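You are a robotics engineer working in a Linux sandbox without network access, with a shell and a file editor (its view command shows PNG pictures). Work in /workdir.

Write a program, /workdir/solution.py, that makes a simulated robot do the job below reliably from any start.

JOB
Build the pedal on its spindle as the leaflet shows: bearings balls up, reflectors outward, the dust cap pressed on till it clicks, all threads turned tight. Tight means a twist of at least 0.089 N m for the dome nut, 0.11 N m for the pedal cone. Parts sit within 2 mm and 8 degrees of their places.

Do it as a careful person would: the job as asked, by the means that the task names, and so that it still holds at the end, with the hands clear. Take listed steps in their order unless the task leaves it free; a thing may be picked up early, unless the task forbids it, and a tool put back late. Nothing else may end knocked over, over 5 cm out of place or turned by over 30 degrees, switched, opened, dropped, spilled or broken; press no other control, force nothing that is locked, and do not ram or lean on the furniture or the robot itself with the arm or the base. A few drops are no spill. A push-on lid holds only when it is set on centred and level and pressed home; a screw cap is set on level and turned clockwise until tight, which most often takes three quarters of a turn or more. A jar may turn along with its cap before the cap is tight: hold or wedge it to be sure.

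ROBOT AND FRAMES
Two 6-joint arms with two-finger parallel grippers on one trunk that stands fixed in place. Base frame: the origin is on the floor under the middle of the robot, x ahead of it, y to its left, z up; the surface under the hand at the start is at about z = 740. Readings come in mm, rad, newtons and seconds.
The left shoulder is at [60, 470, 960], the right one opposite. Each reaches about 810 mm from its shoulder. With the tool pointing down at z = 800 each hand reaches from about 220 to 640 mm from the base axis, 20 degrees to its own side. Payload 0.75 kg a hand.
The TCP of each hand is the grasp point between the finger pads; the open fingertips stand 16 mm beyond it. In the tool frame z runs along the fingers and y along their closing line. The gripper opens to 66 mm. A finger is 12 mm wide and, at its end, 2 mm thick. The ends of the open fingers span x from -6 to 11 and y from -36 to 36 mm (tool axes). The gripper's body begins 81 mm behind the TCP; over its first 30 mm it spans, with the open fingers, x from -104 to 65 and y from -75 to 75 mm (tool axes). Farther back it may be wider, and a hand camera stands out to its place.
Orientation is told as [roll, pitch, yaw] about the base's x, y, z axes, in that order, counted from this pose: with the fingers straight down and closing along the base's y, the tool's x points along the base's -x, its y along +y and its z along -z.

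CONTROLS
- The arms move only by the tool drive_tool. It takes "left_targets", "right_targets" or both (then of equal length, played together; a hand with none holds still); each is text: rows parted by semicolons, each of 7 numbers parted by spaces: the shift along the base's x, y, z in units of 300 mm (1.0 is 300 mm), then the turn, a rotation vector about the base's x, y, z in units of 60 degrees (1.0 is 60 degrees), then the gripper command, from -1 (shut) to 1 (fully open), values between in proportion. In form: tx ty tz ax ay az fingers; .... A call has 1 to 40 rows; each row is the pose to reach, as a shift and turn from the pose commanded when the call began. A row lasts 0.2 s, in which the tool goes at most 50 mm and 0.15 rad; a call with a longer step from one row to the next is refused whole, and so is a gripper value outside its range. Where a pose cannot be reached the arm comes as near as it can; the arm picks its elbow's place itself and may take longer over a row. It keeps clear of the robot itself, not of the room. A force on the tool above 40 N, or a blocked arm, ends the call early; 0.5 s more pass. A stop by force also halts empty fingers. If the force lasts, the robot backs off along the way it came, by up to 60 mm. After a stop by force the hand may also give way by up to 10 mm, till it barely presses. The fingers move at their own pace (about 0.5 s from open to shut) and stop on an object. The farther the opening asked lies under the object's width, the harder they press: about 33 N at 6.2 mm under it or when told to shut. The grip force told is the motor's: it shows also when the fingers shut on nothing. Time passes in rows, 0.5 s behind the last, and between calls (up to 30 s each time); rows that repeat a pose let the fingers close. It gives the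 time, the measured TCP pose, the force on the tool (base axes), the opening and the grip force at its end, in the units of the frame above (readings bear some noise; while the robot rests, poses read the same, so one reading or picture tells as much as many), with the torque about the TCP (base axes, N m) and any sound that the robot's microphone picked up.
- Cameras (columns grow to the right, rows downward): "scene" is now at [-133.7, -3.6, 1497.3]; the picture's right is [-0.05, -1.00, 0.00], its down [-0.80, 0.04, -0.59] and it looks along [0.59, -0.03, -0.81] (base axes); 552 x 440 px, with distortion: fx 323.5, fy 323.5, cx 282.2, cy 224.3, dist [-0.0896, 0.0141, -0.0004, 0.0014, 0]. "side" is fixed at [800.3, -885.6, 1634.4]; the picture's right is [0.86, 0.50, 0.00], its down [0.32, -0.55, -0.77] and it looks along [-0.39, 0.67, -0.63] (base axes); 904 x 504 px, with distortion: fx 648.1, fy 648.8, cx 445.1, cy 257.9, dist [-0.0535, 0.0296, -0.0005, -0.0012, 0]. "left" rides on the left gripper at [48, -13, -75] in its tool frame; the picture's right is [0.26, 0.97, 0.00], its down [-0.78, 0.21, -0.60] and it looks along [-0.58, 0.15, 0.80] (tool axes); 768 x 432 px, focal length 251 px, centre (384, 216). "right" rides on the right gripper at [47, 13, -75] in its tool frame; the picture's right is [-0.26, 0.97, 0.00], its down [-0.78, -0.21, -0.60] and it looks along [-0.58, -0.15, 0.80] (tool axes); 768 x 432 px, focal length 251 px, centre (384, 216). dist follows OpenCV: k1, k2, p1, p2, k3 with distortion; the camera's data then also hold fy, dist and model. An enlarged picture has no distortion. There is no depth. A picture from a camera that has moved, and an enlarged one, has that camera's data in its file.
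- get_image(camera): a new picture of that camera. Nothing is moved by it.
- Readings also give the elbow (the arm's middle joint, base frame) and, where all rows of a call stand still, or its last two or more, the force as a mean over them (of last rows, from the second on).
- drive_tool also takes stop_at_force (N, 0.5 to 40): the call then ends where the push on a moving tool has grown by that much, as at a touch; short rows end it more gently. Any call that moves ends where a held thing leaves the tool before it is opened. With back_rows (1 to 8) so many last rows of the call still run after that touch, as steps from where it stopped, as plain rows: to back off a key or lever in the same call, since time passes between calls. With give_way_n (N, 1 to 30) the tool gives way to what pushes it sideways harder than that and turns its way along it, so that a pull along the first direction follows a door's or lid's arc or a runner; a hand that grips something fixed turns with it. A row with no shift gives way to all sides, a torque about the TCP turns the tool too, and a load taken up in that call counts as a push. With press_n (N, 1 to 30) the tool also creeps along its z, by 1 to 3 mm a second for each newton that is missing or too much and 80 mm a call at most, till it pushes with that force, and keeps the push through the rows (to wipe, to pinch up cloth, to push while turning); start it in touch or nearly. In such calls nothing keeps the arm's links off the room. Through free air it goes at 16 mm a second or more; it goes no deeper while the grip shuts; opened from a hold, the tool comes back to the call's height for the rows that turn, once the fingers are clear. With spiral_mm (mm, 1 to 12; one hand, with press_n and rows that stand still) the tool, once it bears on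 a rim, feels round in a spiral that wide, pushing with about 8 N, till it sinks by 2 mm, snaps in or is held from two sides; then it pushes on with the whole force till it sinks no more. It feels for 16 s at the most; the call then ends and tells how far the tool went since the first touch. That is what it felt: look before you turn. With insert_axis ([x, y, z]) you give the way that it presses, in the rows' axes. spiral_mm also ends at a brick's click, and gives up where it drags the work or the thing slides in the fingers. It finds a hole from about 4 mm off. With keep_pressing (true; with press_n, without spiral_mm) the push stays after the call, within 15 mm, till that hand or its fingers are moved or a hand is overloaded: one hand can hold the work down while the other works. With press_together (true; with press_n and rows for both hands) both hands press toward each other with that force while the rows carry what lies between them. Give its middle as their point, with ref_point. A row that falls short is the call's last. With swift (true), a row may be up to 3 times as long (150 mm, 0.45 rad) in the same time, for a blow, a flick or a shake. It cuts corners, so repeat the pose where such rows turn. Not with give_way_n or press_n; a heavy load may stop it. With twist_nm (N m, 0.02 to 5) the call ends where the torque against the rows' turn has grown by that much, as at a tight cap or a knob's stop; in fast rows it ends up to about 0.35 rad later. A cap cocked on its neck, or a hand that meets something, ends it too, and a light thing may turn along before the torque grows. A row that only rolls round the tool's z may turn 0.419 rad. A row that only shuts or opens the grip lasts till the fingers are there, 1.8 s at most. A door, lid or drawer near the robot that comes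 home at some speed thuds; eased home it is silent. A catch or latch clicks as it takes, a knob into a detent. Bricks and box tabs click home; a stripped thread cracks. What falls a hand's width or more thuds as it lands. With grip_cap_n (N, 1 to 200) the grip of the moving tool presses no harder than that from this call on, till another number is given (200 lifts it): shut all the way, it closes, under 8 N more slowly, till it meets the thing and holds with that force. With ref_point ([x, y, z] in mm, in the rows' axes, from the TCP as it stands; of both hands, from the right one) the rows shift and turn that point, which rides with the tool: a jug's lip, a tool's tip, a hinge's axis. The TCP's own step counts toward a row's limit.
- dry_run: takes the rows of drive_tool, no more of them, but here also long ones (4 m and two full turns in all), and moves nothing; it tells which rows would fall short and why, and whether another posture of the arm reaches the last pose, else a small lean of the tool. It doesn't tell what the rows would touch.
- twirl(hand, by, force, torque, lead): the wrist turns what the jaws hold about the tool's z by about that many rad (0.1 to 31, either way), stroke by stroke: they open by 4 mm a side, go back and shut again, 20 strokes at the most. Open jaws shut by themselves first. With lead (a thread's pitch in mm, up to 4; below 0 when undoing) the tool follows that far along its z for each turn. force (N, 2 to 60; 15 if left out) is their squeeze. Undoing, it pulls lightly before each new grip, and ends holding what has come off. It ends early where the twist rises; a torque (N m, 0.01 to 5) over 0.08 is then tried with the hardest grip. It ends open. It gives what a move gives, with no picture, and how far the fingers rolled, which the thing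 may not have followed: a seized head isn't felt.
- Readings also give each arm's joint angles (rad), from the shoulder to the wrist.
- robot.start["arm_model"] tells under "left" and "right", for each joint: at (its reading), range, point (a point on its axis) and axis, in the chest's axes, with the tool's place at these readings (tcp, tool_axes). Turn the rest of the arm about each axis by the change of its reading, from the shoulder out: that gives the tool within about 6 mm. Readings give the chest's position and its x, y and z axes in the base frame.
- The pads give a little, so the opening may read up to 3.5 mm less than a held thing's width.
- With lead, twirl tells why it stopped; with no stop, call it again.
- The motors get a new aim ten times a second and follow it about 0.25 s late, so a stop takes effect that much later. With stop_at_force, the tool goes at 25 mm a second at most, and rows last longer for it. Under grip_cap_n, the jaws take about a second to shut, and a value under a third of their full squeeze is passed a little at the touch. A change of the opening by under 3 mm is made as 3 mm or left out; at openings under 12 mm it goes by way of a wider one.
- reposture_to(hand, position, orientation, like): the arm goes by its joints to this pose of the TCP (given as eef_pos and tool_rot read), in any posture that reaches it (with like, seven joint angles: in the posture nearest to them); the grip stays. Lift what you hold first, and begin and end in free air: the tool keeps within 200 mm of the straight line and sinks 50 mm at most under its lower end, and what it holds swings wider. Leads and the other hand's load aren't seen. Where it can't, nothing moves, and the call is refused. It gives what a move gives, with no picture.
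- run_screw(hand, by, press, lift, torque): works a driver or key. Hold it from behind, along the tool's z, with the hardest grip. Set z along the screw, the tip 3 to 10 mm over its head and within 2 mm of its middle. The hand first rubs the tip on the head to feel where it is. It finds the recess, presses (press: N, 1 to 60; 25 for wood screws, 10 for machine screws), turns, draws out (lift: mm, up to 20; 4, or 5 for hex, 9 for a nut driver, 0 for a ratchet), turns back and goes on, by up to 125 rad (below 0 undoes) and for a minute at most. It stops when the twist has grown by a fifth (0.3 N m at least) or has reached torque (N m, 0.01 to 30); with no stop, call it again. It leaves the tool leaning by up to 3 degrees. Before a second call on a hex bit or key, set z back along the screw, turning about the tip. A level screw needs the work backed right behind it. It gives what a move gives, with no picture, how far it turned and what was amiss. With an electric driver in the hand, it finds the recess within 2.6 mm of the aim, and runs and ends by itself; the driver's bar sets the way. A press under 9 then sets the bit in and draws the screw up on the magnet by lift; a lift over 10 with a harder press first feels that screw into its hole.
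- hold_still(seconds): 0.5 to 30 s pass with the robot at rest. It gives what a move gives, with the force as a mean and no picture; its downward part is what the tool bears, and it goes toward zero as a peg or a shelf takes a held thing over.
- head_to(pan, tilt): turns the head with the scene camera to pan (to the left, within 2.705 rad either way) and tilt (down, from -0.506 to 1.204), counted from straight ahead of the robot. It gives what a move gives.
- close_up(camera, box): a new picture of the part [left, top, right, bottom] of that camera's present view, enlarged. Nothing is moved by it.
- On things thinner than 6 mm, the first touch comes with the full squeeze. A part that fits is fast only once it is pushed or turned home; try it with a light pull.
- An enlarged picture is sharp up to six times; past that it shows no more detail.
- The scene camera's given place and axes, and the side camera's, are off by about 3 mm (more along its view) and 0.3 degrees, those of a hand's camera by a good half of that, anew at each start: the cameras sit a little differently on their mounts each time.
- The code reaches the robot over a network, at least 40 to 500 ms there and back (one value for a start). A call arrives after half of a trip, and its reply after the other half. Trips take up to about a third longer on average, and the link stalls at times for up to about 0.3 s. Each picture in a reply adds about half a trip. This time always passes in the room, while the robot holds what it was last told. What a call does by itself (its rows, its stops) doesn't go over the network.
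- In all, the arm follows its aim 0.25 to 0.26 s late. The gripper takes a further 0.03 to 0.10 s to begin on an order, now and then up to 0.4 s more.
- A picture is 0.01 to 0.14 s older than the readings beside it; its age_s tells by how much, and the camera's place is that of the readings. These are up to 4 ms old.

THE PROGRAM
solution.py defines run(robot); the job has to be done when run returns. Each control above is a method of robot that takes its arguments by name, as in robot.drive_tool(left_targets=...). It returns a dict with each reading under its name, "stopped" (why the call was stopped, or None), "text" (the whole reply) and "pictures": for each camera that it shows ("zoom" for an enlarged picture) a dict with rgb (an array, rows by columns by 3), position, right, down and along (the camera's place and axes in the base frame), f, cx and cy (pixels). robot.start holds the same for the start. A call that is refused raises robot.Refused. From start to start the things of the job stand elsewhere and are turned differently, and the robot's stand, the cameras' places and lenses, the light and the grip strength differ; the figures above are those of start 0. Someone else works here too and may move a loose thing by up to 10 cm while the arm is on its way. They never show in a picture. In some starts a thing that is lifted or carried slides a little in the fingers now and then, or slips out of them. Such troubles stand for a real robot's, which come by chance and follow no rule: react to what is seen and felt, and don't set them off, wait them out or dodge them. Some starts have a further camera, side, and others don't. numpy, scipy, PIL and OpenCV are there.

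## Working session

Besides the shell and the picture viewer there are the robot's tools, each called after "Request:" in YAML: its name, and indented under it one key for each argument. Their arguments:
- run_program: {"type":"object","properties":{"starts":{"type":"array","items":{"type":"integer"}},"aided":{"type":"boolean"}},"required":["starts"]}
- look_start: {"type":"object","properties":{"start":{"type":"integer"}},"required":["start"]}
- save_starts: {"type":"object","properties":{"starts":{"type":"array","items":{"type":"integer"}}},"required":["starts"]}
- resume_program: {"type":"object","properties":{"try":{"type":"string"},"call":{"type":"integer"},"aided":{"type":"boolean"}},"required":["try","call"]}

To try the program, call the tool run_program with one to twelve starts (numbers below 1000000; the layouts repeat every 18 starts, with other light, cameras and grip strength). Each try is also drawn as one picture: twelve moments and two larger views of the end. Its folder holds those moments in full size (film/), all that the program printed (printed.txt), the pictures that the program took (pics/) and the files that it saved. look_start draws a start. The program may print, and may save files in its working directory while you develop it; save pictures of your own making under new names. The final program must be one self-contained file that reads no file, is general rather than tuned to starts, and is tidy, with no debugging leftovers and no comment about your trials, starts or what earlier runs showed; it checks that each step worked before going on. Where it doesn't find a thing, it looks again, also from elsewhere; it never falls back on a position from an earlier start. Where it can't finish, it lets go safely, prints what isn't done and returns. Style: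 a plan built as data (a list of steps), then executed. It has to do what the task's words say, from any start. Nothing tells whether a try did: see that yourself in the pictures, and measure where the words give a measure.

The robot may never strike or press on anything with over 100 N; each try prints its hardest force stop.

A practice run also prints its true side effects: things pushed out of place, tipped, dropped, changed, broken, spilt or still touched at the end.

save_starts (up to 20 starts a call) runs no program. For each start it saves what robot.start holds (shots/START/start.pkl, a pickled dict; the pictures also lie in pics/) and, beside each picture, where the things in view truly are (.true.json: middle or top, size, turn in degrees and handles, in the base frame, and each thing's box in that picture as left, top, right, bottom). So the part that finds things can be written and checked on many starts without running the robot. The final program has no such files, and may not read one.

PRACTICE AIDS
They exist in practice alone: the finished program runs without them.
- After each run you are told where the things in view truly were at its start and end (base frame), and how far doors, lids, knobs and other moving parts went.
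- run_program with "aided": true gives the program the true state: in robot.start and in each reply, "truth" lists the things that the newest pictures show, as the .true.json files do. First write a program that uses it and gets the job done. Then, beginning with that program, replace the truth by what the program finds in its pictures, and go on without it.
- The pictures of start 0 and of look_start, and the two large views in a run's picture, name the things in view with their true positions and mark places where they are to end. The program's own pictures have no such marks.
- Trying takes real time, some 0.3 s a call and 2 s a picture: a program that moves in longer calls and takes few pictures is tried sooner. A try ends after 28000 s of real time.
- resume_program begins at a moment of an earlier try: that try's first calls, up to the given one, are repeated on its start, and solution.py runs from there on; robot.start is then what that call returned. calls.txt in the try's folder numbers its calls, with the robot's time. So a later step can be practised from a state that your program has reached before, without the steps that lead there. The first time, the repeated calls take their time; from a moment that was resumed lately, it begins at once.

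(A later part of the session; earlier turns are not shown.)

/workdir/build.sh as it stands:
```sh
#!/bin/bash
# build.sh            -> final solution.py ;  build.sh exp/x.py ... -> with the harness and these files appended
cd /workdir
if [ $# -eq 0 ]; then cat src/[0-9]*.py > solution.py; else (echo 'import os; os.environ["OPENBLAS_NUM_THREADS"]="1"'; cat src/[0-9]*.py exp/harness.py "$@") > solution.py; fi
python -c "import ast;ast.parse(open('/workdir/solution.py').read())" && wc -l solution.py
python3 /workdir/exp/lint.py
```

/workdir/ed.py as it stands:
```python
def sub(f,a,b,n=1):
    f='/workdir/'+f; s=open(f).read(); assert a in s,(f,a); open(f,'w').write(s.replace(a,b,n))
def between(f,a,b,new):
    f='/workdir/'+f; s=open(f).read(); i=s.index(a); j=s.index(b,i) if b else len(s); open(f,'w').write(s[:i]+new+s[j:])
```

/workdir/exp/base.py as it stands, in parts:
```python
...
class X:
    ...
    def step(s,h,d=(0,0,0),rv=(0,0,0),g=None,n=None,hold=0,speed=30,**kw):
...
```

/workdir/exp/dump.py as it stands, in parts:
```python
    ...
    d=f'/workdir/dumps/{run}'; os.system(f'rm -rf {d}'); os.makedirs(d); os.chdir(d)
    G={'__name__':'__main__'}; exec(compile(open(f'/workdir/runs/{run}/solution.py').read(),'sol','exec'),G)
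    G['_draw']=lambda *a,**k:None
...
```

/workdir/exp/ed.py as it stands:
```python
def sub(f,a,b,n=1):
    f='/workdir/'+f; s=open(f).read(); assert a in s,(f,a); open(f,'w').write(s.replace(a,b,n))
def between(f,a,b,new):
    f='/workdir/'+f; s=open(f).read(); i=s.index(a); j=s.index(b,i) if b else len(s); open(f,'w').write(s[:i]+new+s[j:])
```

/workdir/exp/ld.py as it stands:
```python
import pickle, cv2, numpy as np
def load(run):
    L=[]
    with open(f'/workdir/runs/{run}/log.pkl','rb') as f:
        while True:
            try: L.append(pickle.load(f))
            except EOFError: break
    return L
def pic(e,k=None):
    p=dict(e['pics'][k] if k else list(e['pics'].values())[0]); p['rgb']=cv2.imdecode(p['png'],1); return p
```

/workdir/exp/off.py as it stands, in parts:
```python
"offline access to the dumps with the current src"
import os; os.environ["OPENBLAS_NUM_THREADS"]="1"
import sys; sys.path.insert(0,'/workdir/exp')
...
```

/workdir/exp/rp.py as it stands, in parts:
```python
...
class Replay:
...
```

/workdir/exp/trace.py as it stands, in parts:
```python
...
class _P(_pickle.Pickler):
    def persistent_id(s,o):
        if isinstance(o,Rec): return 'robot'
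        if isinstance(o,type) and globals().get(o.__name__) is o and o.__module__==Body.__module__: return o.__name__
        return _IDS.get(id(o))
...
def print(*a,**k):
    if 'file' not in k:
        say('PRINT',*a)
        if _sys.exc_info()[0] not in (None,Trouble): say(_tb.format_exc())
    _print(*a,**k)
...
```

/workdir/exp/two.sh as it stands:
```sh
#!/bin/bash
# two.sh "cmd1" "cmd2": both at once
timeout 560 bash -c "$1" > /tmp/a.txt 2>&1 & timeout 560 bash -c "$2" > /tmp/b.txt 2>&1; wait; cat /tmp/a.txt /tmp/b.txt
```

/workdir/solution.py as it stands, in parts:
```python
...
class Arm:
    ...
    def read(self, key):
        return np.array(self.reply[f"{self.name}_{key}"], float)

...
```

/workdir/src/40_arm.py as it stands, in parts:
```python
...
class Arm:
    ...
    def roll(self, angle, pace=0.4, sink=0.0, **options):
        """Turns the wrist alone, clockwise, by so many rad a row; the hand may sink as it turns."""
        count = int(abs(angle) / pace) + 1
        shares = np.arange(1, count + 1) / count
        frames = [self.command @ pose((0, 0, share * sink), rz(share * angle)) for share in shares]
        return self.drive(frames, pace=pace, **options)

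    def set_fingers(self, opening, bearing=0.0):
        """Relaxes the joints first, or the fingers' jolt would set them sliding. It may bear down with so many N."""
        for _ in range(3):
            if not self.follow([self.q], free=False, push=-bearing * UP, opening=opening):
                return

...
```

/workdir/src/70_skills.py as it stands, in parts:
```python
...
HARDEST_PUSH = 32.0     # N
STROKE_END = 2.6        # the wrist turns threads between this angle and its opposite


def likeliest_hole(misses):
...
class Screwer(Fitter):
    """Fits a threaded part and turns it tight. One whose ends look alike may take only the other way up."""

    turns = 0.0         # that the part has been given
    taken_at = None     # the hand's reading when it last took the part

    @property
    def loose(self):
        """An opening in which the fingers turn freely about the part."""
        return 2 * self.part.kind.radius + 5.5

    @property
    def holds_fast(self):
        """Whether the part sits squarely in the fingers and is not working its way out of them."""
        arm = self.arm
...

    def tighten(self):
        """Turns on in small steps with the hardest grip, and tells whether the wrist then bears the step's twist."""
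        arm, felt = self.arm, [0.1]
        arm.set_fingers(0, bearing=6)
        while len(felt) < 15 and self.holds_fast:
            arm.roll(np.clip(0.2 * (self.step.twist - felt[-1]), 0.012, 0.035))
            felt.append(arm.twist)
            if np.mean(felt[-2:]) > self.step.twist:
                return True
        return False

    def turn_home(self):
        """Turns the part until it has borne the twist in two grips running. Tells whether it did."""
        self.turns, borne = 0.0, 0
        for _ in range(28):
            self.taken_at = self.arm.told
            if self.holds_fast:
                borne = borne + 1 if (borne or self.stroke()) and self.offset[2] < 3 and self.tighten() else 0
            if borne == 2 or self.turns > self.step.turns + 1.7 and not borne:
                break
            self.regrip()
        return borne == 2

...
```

```bash
cd /workdir/exp && cat > ver.py <<'EOF'
"replays logged runs with the present clean build and compares every call's arguments"
import os; os.environ["OPENBLAS_NUM_THREADS"]="1"
from rp import *
import time, numpy as np
class Exact(Replay):
    def __getattr__(s,name):
        f=Replay.__getattr__(s,name)
        def call(**kw):
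            r=f(**kw); old=s.L[s.n]['kw']
            if repr(old)!=repr(kw):
                s.bad+=1
                if s.bad<4: print('DIFF',s.n,name,str(old)[:200],'|',str(kw)[:200])
            return r
        return call
for run in sys.argv[1:]:
    G={'__name__':'__main__'}; exec(compile(open('/workdir/solution.py').read(),'sol','exec'),G)
    r=Exact(run); r.bad=0; t=time.time()
    try: G['run'](r)
    except KeyError as e: print(e)
    print(run,'calls',r.n,'of',max(r.L),'diffs',r.bad,'%.0f s'%(time.time()-t))
EOF
./two.sh "python3 ver.py 047_start149" "python3 ver.py 047_start146"
```

```text
DIFF 1070 drive_tool {'left_targets': '0.000000 0.000000 0.000000 -0.000516 0.009910 0.374869 -0.375758; 0.000000 0.000000 0.000000 -0.001031 0.019821 0.749737 -0.375758; 0.000000 0.000000 0.000000 -0.001547 0.029731 1.12 | {'left_targets': '0.000000 0.000000 0.000000 -0.000516 0.009910 0.374869 -0.375758; 0.000000 0.000000 0.000000 -0.001031 0.019821 0.749737 -0.375758; 0.000000 0.000000 0.000000 -0.001547 0.029731 1.12
screw on the cone: the cone would not turn tight
DIFF 1666 drive_tool {'right_targets': '0.004703 0.006369 -0.006584 -0.000313 -0.003043 -0.001105 0.136364; -0.011315 -0.075582 0.006142 -0.045178 -0.056469 0.061277 0.136364; -0.028311 -0.156319 0.011802 -0.093244 -0.103 | {'right_targets': '0.004703 0.006369 -0.006584 -0.000313 -0.003043 -0.001105 0.136364; -0.011315 -0.075582 0.006142 -0.045178 -0.056469 0.061277 0.136364; -0.028311 -0.156319 0.011802 -0.093244 -0.103
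The pedal is built.
047_start149 calls 1682 of 1682 diffs 2 141 s
fit the outer plate: stopped in row 5 (left hand): the held thing left the tool; the commanded pose is now the measured one
screw on the cone: the cone would not turn tight
press on the dust cap: the dust cap is not where it was
The pedal is built.
047_start146 calls 1548 of 1548 diffs 0 125 s
```

```bash
cd /workdir && cd exp && cat nut3.py && python3 nut3.py 047 2>&1 | grep -A40 155 | cut -c1-200 | head -60
```

```text
"twist sequences at the end of each thread"
import sys,re,glob
for d in sorted(sum([glob.glob(f'/workdir/runs/{a}*') for a in sys.argv[1:]],[])):
    T=open(d+'/say.txt').read().split('\n'); o=None
    for l in T+['===== 0']:
        if m:=re.search(r'===== (\d+)',l):
            if o: print(d[-2:],*o)
            o=[f's{m[1]}'] if int(m[1]) in (13,14,16) else None; hard=0
        if o is None: continue
        if m:=re.search(r'\[(\d+)\]   fingers (\S+) -> (\S+) (\S+)N',l):
            if float(m[2])==0 and not hard: o.append(f'|{m[1]}:{float(m[4]):.0f}N')
            hard=float(m[2])==0; g=float(m[3])
        if (m:=re.search(r'roll (\S+) q6 \S+ tw (\S+) (\S+) (.*)',l)) and float(m[1])>0 and (hard or m[4]):
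            o.append(('R' if float(m[1])>0.05 else '')+f'{float(m[2])*100:.0f}'+('!' if m[4] else '')+(f'g{m[3]}' if abs(float(m[3])-g)>0.7 else ''))
        if m:=re.search(r'NOTE tighten (\w)',l): o.append(m[1])
        if 'TROUBLE' in l: o.append('TROUBLE')
49 s16 |1249:28N R3 R0 R3 R9 R5 R6 |1267:28N R-1 R1 R-0 R4 R3 |1283:28N R3 R-0 R1 R-3 R1 R4 |1301:28N R5 R1 R3 R6 R5 |1314:28N R2 R5 R6 R4 R6 R7 |1327:28N R0 R5 R4 R8 R9 |1343:28N R6 R-0 R7 R5 R7 R9 T
51 s13 |760:33N R10 R9 R6 R5 R4 R5 |773:33N R8 R18 R1 |788:32N R0! 30 32 T |805:33N 23 30 27 T
51 s14 |914:33N R3 R3 R5 R1 R6 R4 |927:33N R6 R15 R29 17 20 23 24 20 14 14 21 24 22 22 24 25 23 F |957:34N R-5! 12 15 14 22 24 23 28 28 20 12 29 16 18 17 F |982:33N R-2! 17 17 16 13 18 20 20 16 20 18 
51 s16 |1184:34N R4 R4 R1 R4 R10 R-6! 32 36 T |1203:33N 27 26 31 T
54 s13 |796:33N R5 R7 R1 R-1 R-1 R2 |810:33N R2 R3! 0 6 9 7 9 8 8 10 7 3 6 7 6 8 F |837:33N R-3! 22 20 25 23 39 T |855:33N 17 18 22 24 29 28 T
54 s14 |963:33N R9 R6 R2 R2 R1 R1 |983:33N R5 R25 16 14 15 9 14 22 25 23 29 33 T |1004:32N 22 26 21 23 28 27 22 27 29 T
54 s16 |1149:27N R6 R3 R8 R7 R2 R-11!g19.6 26 27 25 27 27 27 28 24 25 30 27 T |1177:33N 26 28 34 T
55 s13 |829:25N R3 R2 R1 R8 R3 R3 R0 |845:25N R2 R4 R0! 21 26 25 21 22 29 25 22 24 23 15 22 20 17 F |875:25N R1! 28 27 28 31 T |888:25N 17 21 23 28 28 30 T
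55 s14 |1012:25N R5 R7 R2 R3 R4 R2 |1025:25N R1 R9 R1 |1045:25N R-2! 23 17 16 9 7 24 14 17 29 13 28 14 28 13 F |1069:17N R-7! 20 19 24 26 17 26 23 30 25 26 27 27 20 22 F |1098:25N R-2! 19 18 19 19 19 
55 s16 |1584:20N R6 R3 R4 R7 R4 R5 |1605:25N R7 R5 R7 R8 R5 |1623:24N R-7! 19 22 23 22 25 22 21 25 26 25 23 25 28 23 F |1646:25N R-3! 28 30 T |1657:25N 30 37 T
57 s13 |758:32N R2 R1 R2 R5 R0 R1 |771:32N R10 R5 R2! 4 11 3 9 4 7 10 3 8 8 8 7 5 11 F |801:32N R-6! 8 9 25 27 33 T |815:32N 23 28 28 T
57 s14 |940:32N R2 R5 R2 R6 R5 R1 |954:32N R4 R16 R-1!g0.0 F |975:32N R-6! 19 18 13 16 21 13 12 10 12 15 14 17 15 12 F |1000:32N R-5! 17 14 15 14 17 13 15 23 15 15 15 18 25 32 T |1028:32N 14 15 17 20 
57 s16 |1146:32N R-0 R1 R2 R10 R5 R4 |1160:32N R2 R4 R4 R2 R6 |1171:32N R2 R2 R5 R5 R6 R-0 |1188:32N R6 R7 R1 R5 R7 |1203:32N R7 R1 R-3 R5 R2 R9 |1218:32N R2 R4 R7g19.5 R3g19.5 R4g19.5 R6g19.5 R6g19.5
59 s13 |762:33N R3 R9 R9 R12 R12 R8 |775:33N R11 R21 11 20 18 23 19 16 23 25 10 18 15 21 22 24 F |799:33N R-18! 12 21 6 -2 35 36 T |814:33N 21 22 23 25 26 32 T
59 s14 |941:33N R5 R4 R4 R6 R-2 R4 |956:33N R3 R10 R3! 33 8 6 18 7 12 19 9 31 32 T |981:33N 2 14 23 23 23 27 34 T
59 s16 |1108:32N R-1 R11 R10 R7 R20 18 19 16 15 20 26 19 20 19 22 24 25 22 21 F |1134:33N R-1! 25 42 T |1150:27N 22 21 31 31 T
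```

```bash
cd /workdir/exp && python3 nut3.py 047 2>&1 | grep -E "^(55 s14|51 s14|57 s14)" | cut -c1-1500; echo; python3 nut3.py 047 044 043 | awk '{n=0; for(i=1;i<=NF;i++) if($i=="F") n++; printf "%s%s:%d ",$1,$2,n}'; echo; cd ..; sed -n '/===== 14/,/===== 15/p' runs/047_start155/say.txt | sed -n 150,230p | cut -c1-170
```

```text
51 s14 |914:33N R3 R3 R5 R1 R6 R4 |927:33N R6 R15 R29 17 20 23 24 20 14 14 21 24 22 22 24 25 23 F |957:34N R-5! 12 15 14 22 24 23 28 28 20 12 29 16 18 17 F |982:33N R-2! 17 17 16 13 18 20 20 16 20 18 22 14 19 15 F |1011:32N R1! 26 24 32 35 T |1039:33N 6 16 16 16 22 20 19 29 28 T
55 s14 |1012:25N R5 R7 R2 R3 R4 R2 |1025:25N R1 R9 R1 |1045:25N R-2! 23 17 16 9 7 24 14 17 29 13 28 14 28 13 F |1069:17N R-7! 20 19 24 26 17 26 23 30 25 26 27 27 20 22 F |1098:25N R-2! 19 18 19 19 19 19 16 17 19 23 20 26 25 31 F |1125:25N R-3! 21 21 27 22 20 24 19 18 19 20 18 19 24 27 F |1159:25N R-3! 19 25 20 22 22 26 18 27 22 25 24 24 22 22 F |1184:25N R-2! 19 23 24 19 22 21 23 21 18 23 20 22g13.0 22g13.0 25g13.0 F |1207:25N R-6! 24 23 23 24 28 24 24 26 21 23 18 25 26 25g13.0 F |1242:26N R-2! 23 26 32 T |1274:24N 7 20 21 21 19 23 18 22 24 22 26 21 21 21 F |1298:25N R-5! 23 19 27 25 22 24 26 23 20 24 23 23 25 28g13.0 F |1326:25N R2! 26 25 27 30 T |1354:25N 5 16 24 18 22 24 23 25 21 24 20 24 21 27 F |1381:25N R-2! 25 21 27 22 18 25 22 23 28 26 30 22 26g13.0 26g13.0 F |1411:25N R-2! 21 26 26 26 32 T |1432:25N 15 20 19 19 25 31 29 T
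57 s14 |940:32N R2 R5 R2 R6 R5 R1 |954:32N R4 R16 R-1!g0.0 F |975:32N R-6! 19 18 13 16 21 13 12 10 12 15 14 17 15 12 F |1000:32N R-5! 17 14 15 14 17 13 15 23 15 15 15 18 25 32 T |1028:32N 14 15 17 20 22 30 20 19 23 26 30 T

01s13:0 01s14:2 01s16:0 03s13:0 03s14:5 03s16:0 06s13:0 06s14:2 06s16:2 90s13:1 90s14:3 90s16:1 91s13:1 91s14:2 91s16:0 92s13:1 92s14:3 92s16:1 94s13:1 94s14:0 94s16:0 95s13:0 95s14:1 95s16:0 97s13:1 97s14:5 97s16:0 99s13:2 99s14:4 99s16:0 08s13:1 08s14:2 08s16:0 09s13:1 09s14:1 09s16:2 10s13:2 10s14:1 10s16:0 11s13:0 11s14:3 11s16:1 12s13:1 12s14:3 12s16:1 13s13:1 13s14:2 13s16:1 15s13:0 15s14:4 15s16:1 17s13:1 17s14:4 17s16:2 19s13:2 19s14:4 19s16:1 21s13:1 21s14:1 21s16:0 24s13:0 24s14:1 24s16:2 42s13:1 42s14:0 42s16:2 43s13:2 43s14:1 43s16:1 44s13:1 44s14:2 44s16:0 45s13:0 45s14:0 45s16:0 46s13:0 46s14:1 46s16:1 48s13:3 48s14:2 48s16:0 49s13:1 49s14:1 49s16:3 51s13:0 51s14:3 51s16:0 54s13:1 54s14:0 54s16:0 55s13:1 55s14:11 55s16:1 57s13:1 57s14:2 57s16:1 59s13:1 59s14:0 59s16:1 
[1055]   roll 0.03 q6 -1.614 tw 0.17 12.4 
[1056]   roll 0.02 q6 -1.603 tw 0.29 12.4 
[1057]   roll 0.01 q6 -1.580 tw 0.13 12.4 
[1058]   roll 0.03 q6 -1.560 tw 0.28 12.4 
[1059]   roll 0.01 q6 -1.540 tw 0.14 12.4 
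[1060]   roll 0.03 q6 -1.521 tw 0.28 12.4 
[1061]   roll 0.01 q6 -1.498 tw 0.13 12.4 
[1061]   NOTE tighten False 0.13 TRUE [28 -17 122] tilt 0 yaw -89
[1062]   fingers 20.6 -> 20.5 0.1N [-0.1 0.0 -1.3 -0.1 0.0 0.2]
[1062]   settle 0 [0.1 0.0 1.8 0.1 -0.0 -0.2]
[1063]   roll -1.05 q6 -2.539 tw -0.05 20.5 
[1065]  look jig 0.85 [-0.3 -0.0 0.7 -0.1 0.3 0.2]
[1065]   refit dome nut 0.70 [-0.2 0.1 1.7 -0.3 0.1 7.3]
[1067]   settle 2 [-0.1 0.7 0.4 -0.1 0.9 -0.0]
[1068]   fingers 9.1 -> 12.4 16.8N [-0.4 0.1 -0.5 0.1 0.1 -0.0]
[1069]   fingers 0.0 -> 12.4 17.0N [-0.5 -0.2 0.1 -0.0 0.0 -0.0]
[1070]   ! drive_tool stopped in row 17 (right hand): the torque grew by the amount asked; the commanded pose is now the measured one
[1070]   roll 0.86 q6 -2.071 tw -0.07 12.4 stopped in row 17 (right hand): the torque grew by the amount asked; the commanded pose is now the measured one
[1070]   stroke True turns 6.25 [-1.3 -0.6 -0.5] TRUE [28 -17 122] tilt 0 yaw -119
[1071]   fingers 0.0 -> 12.4 16.3N [-0.2 -0.3 0.0 0.1 -0.1 0.2]
[1072]   roll 0.04 q6 -2.054 tw 0.20 12.4 
[1073]   roll 0.02 q6 -2.040 tw 0.19 12.4 
[1074]   roll 0.02 q6 -2.021 tw 0.24 12.4 
[1075]   roll 0.01 q6 -2.011 tw 0.26 12.4 
[1076]   roll 0.01 q6 -2.003 tw 0.17 12.4 
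[1077]   roll 0.02 q6 -1.979 tw 0.26 12.7 
[1078]   roll 0.01 q6 -1.968 tw 0.23 12.7 
[1079]   roll 0.01 q6 -1.956 tw 0.30 12.7 
[1080]   roll 0.01 q6 -1.944 tw 0.25 12.7 
[1081]   roll 0.01 q6 -1.933 tw 0.26 12.7 
[1082]   roll 0.01 q6 -1.921 tw 0.27 12.7 
[1083]   roll 0.01 q6 -1.905 tw 0.27 12.7 
[1084]   roll 0.01 q6 -1.893 tw 0.20 12.7 
[1085]   roll 0.02 q6 -1.874 tw 0.22 13.0 
[1085]   NOTE tighten False 0.22 TRUE [27 -17 122] tilt 1 yaw -125
[1086]   fingers 20.6 -> 20.8 0.0N [-0.4 0.4 0.1 0.2 0.2 0.2]
[1087]   glide [1.0 1.0 5.0 0.4 -0.2 -0.1] F [0 1 -7] 20.8
[1088]   roll -0.00 q6 -1.880 tw -0.01 20.8 
[1090]  look jig 0.72 [0.6 -0.3 -0.3 0.2 -0.1 -0.0]
[1090]   refit dome nut 0.80 [-0.9 -1.1 0.6 0.1 0.1 7.1]
[1091]   glide [-1.2 0.9 0.5 0.1 0.1 -0.0] F [-7 -13 -1] 20.8
[1093]  look jig 0.75 [-0.2 -0.1 -0.2 -0.0 -0.1 -0.1]
[1093]   refit dome nut 0.78 [-0.9 -1.2 -0.0 -0.0 -0.1 -0.0]
[1096]   settle 3 [0.3 -0.2 -0.5 0.2 -0.2 0.0]
[1097]   fingers 9.1 -> 12.4 13.8N [0.0 0.2 -0.2 -0.0 0.0 0.0]
[1098]   fingers 0.0 -> 12.1 25.0N [0.3 -0.4 -0.2 0.0 -0.1 -0.0]
[1099]   ! drive_tool stopped in row 4 (right hand): the torque grew by the amount asked; the commanded pose is now the measured one
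[1099]   roll 0.86 q6 -1.931 tw -0.02 12.1 stopped in row 4 (right hand): the torque grew by the amount asked; the commanded pose is now the measured one
[1099]   stroke True turns 6.26 [-1.1 -1.8 0.4] TRUE [27 -17 123] tilt 0 yaw -127
[1100]   fingers 0.0 -> 12.1 24.5N [0.5 -0.1 -0.4 -0.0 -0.2 0.0]
[1101]   roll 0.04 q6 -1.909 tw 0.19 12.1 
[1102]   roll 0.02 q6 -1.893 tw 0.18 12.1 
[1103]   roll 0.02 q6 -1.875 tw 0.19 12.1 
[1104]   roll 0.02 q6 -1.856 tw 0.19 12.1 
[1105]   roll 0.02 q6 -1.841 tw 0.19 12.1 
[1106]   roll 0.02 q6 -1.822 tw 0.19 12.1 
[1107]   roll 0.02 q6 -1.802 tw 0.16 12.1 
[1108]   roll 0.02 q6 -1.778 tw 0.17 12.4 
[1109]   roll 0.02 q6 -1.755 tw 0.19 12.4 
[1110]   roll 0.02 q6 -1.741 tw 0.23 12.1 
[1111]   roll 0.01 q6 -1.725 tw 0.20 12.1 
[1112]   roll 0.02 q6 -1.716 tw 0.26 12.4 
[1113]   roll 0.01 q6 -1.706 tw 0.25 12.4 
[1114]   roll 0.01 q6 -1.692 tw 0.31 12.4 
[1114]   NOTE tighten False 0.31 TRUE [27 -17 122] tilt 0 yaw -138
[1115]   fingers 20.6 -> 20.5 0.0N [-0.2 0.1 -0.1 0.0 0.1 0.1]
[1115]   settle 0 [0.2 -0.1 0.6 -0.0 -0.1 -0.1]
[1116]   roll -0.00 q6 -1.693 tw 0.01 20.5 
[1118]  look jig 0.67 [-0.0 -0.0 -0.1 0.0 -0.1 0.1]
[1118]   refit dome nut 0.80 [-1.1 -1.1 -0.1 0.1 -0.1 4.5]
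[1123]   settle 5 [0.2 0.1 0.7 0.3 -0.2 -0.4]
[1124]   fingers 9.1 -> 12.4 13.1N [-0.4 0.2 -0.1 0.1 0.2 0.0]
[1125]   fingers 0.0 -> 12.1 25.0N [-0.1 -0.1 -0.0 0.0 -0.0 0.2]
[1126]   ! drive_tool stopped in row 3 (right hand): the torque grew by the amount asked; the commanded pose is now the measured one
[1126]   roll 0.86 q6 -1.741 tw -0.03 12.1 stopped in row 3 (right hand): the torque grew by the amount asked; the commanded pose is now the measured one
[1126]   stroke True turns 6.27 [-1.0 -1.6 -0.2] TRUE [27 -18 123] tilt 0 yaw -139
[1127]   fingers 0.0 -> 12.1 24.3N [-0.0 -0.3 -0.0 -0.0 -0.1 -0.0]
[1128]   roll 0.04 q6 -1.726 tw 0.21 12.1 
[1129]   roll 0.01 q6 -1.711 tw 0.21 12.1 
[1130]   roll 0.01 q6 -1.697 tw 0.27 12.1 
[1131]   roll 0.01 q6 -1.690 tw 0.22 12.1 
```

```bash
cd /workdir; for r in 047_start155 047_start151 047_start157; do echo $r; sed -n '/===== 14/,/===== 15/p' runs/$r/say.txt | grep -E "stroke|tighten" | tail -n 32 | sed -E 's/ +/ /g; s/TRUE //; s/tilt /t/; s/NOTE //' | cut -c1-90 | awk '{printf "%s ; ", $0} END {print ""}'; done; grep -n "tighten\|stroke" exp/trace.py | cut -c1-260
```

```text
047_start155
[983] stroke False turns 3.25 [-0.9 -0.4 2.2] [28 -17 125] t0 yaw -148 ; [994] stroke False turns 4.08 [-1.9 -0.1 2.3] [27 -17 125] t1 yaw -88 ; [1003] stroke False turns 4.91 [-1.5 -1.0 1.4] [27 -18 124] t0 yaw -27 ; [1018] stroke False turns 5.73 [-1.3 -0.7 0.8] [27 -18 123] t1 yaw 38 ; [1028] stroke False turns 6.14 [-4.8 -0.6 -0.4] [28 -16 123] t0 yaw -72 ; [1046] stroke True turns 6.16 [-1.0 -0.6 0.4] [27 -16 124] t1 yaw -74 ; [1061] tighten False 0.13 [28 -17 122] t0 yaw -89 ; [1070] stroke True turns 6.25 [-1.3 -0.6 -0.5] [28 -17 122] t0 yaw -119 ; [1085] tighten False 0.22 [27 -17 122] t1 yaw -125 ; [1099] stroke True turns 6.26 [-1.1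 -1.8 0.4] [27 -17 123] t0 yaw -127 ; [1114] tighten False 0.31 [27 -17 122] t0 yaw -138 ; [1126] stroke True turns 6.27 [-1.0 -1.6 -0.2] [27 -18 123] t0 yaw -139 ; [1141] tighten False 0.27 [27 -18 123] t1 yaw -144 ; [1160] stroke True turns 6.27 [-1.1 -0.7 -0.1] [27 -18 123] t1 yaw -144 ; [1175] tighten False 0.22 [27 -18 122] t1 yaw -147 ; [1185] stroke True turns 6.28 [-1.3 -0.7 -0.2] [27 -18 122] t1 yaw -148 ; [1200] tighten False 0.25 [27 -17 122] t1 yaw -151 ; [1208] stroke True turns 6.29 [-0.4 -0.4 -0.3] [28 -17 122] t0 yaw -151 ; [1223] tighten False 0.25 [27 -17 122] t1 yaw -153 ; [1243] stroke True turns 6.30 [-0.1 -0.5 -0.2] [28 -17 122] t0 yaw -153 ; [1247] tighten True 0.32 [27 -17 122] t1 yaw -153 ; [1288] tighten False 0.21 [28 -17 122] t0 yaw -154 ; [1299] stroke True turns 6.30 [-0.5 -0.9 -0.4] [28 -17 122] t0 yaw -154 ; [1314] tighten False 0.28 [27 -17 122] t1 yaw -156 ; [1327] stroke True turns 6.31 [0.0 -1.1 -0.9] [28 -17 122] t0 yaw -156 ; [1332] tighten True 0.30 [28 -17 122] t1 yaw -157 ; [1368] tighten False 0.27 [28 -17 122] t0 yaw -158 ; [1382] stroke True turns 6.32 [-0.7 -1.1 -0.4] [28 -17 122] t0 yaw -158 ; [1397] tighten False 0.26 [27 -17 122] t1 yaw -161 ; [1412] stroke True turns 6.32 [0.5 -1.6 -2.4] [28 -17 122] t1 yaw -161 ; [1418] tighten True 0.32 [28 -17 122] t1 yaw -162 ; [1439] tighten True 0.29 [28 -17 122] t0 yaw -161 ; 
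047_start151
[855] stroke False turns 0.75 [0.1 -0.9 5.6] [-11 -30 123] t0 yaw -174 ; [871] stroke False turns 1.59 [-0.7 -1.9 5.2] [10 30 127] t0 yaw -1 ; [879] stroke False turns 2.42 [-0.6 -1.1 4.3] [10 29 127] t0 yaw 58 ; [888] stroke False turns 3.25 [-0.7 -1.2 3.4] [10 30 126] t0 yaw 118 ; [899] stroke False turns 4.09 [0.3 -1.5 2.4] [10 30 125] t0 yaw 178 ; [907] stroke False turns 4.92 [0.0 0.1 0.7] [11 30 124] t0 yaw -121 ; [920] stroke False turns 5.74 [0.2 -0.8 -0.3] [11 30 123] t0 yaw -56 ; [930] stroke True turns 6.15 [-1.8 -1.7 -0.5] [10 30 123] t0 yaw 167 ; [945] tighten False 0.23 [10 29 123] t0 yaw 159 ; [958] stroke True turns 6.20 [-0.8 -0.8 -0.1] [10 30 123] t0 yaw 142 ; [973] tighten False 0.17 [10 29 122] t0 yaw 128 ; [983] stroke True turns 6.24 [0.2 -1.2 -0.5] [10 29 123] t0 yaw 114 ; [998] tighten False 0.15 [10 29 122] t0 yaw 99 ; [1012] stroke True turns 6.25 [0.2 -0.4 -0.2] [10 30 122] t0 yaw 99 ; [1017] tighten True 0.35 [10 30 123] t0 yaw 98 ; [1048] tighten True 0.28 [10 30 122] t0 yaw 94 ; 
047_start157
[854] stroke False turns 0.77 [-0.0 -0.2 5.7] [-25 -21 123] t0 yaw 15 ; [864] stroke False turns 1.60 [0.7 -0.5 4.4] [24 21 127] t0 yaw 82 ; [875] stroke False turns 2.44 [0.2 -0.3 3.5] [24 21 126] t0 yaw 142 ; [894] stroke False turns 3.27 [-0.8 -1.0 2.9] [24 20 125] t0 yaw -158 ; [906] stroke False turns 4.10 [-0.3 0.0 1.8] [24 21 124] t0 yaw -98 ; [921] stroke False turns 4.94 [-0.4 -0.7 1.3] [24 21 124] t0 yaw -38 ; [946] stroke False turns 5.76 [0.6 0.2 0.5] [24 21 123] t0 yaw 27 ; [957] stroke True turns 6.16 [-10.7 -2.5 -0.4] [24 22 122] t1 yaw -90 ; [958] tighten False -0.02 [24 22 122] t0 yaw -90 ; [976] stroke True turns 6.16 [-0.1 -0.6 -0.5] [24 21 123] t0 yaw -92 ; [991] tighten False 0.12 [24 21 122] t0 yaw -112 ; [1001] stroke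 True turns 6.18 [-0.7 -0.1 -0.1] [24 20 122] t0 yaw -114 ; [1016] tighten True 0.32 [24 20 123] t0 yaw -130 ; [1039] tighten True 0.30 [24 20 123] t0 yaw -138 ; 
85:_wrap(Screwer,'stroke',None,lambda w,r,st:say('  stroke',bool(r),f'turns {w.turns:.2f}',_f(w.offset),_tr(w.part,w.part.pose)))
86:_wrap(Screwer,'tighten',None,lambda w,r,st:say('  NOTE tighten',r,f'{w.arm.twist:.2f}',_tr(w.part,w.part.pose)))
```

```bash
cd /workdir && cat > _e.py <<'EOF'
from ed import *
f='src/70_skills.py'
sub(f,'''    taken_at = None     # the hand's reading when it last took the part
''','''    taken_at = None     # the hand's reading when it last took the part
    slips = 0           # how often the part has pried the fingers apart, as a tight one does in a weak grip
''')
between(f,'''    def tighten(self):''','''    def turn_home''','''    def tighten(self):
        """Turns on in small steps with the hardest grip, and tells whether the wrist then bears the twist it should."""
        arm, felt = self.arm, [0.1]
        wanted = max(self.step.twist - 0.01 * self.slips, LEAST_TWIST)
        arm.set_fingers(0, bearing=6)
        while len(felt) < 15 and self.holds_fast:
            arm.roll(np.clip(0.2 * (wanted - felt[-1]), 0.012, 0.035))
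            felt.append(arm.twist)
            if np.mean(felt[-2:]) > wanted:
                return True
        if np.mean(felt[-5:]) > 0.9 * LEAST_TWIST:
            self.slips += 1
        return False

''')
sub(f,'''STROKE_END = 2.6        # the wrist turns threads between this angle and its opposite
''','''STROKE_END = 2.6        # the wrist turns threads between this angle and its opposite
LEAST_TWIST = 0.22      # N m at the wrist: twice what the tightest thread must have
''')
EOF
python3 _e.py && ./build.sh && awk 'length>120{print FILENAME":"FNR": "$0}' src/*.py; cd exp; python3 - <<'EOF'
from ld import *
import glob,collections
c=collections.Counter()
for d in sorted(glob.glob('/workdir/runs/047_*'))[:12]:
    for e in load(d.split('/')[-1]):
        if e.get('heard'): c[str(e['heard'])]+=1
print(c)
EOF
cd ..; rm -rf src_v3; cp -r src src_v3; df -h /workdir | tail -1; du -sh runs
```

```text
2766 solution.py
Counter({'snap': 12})
/dev/vda        252G   18G   64G  23% /
16G	runs
```

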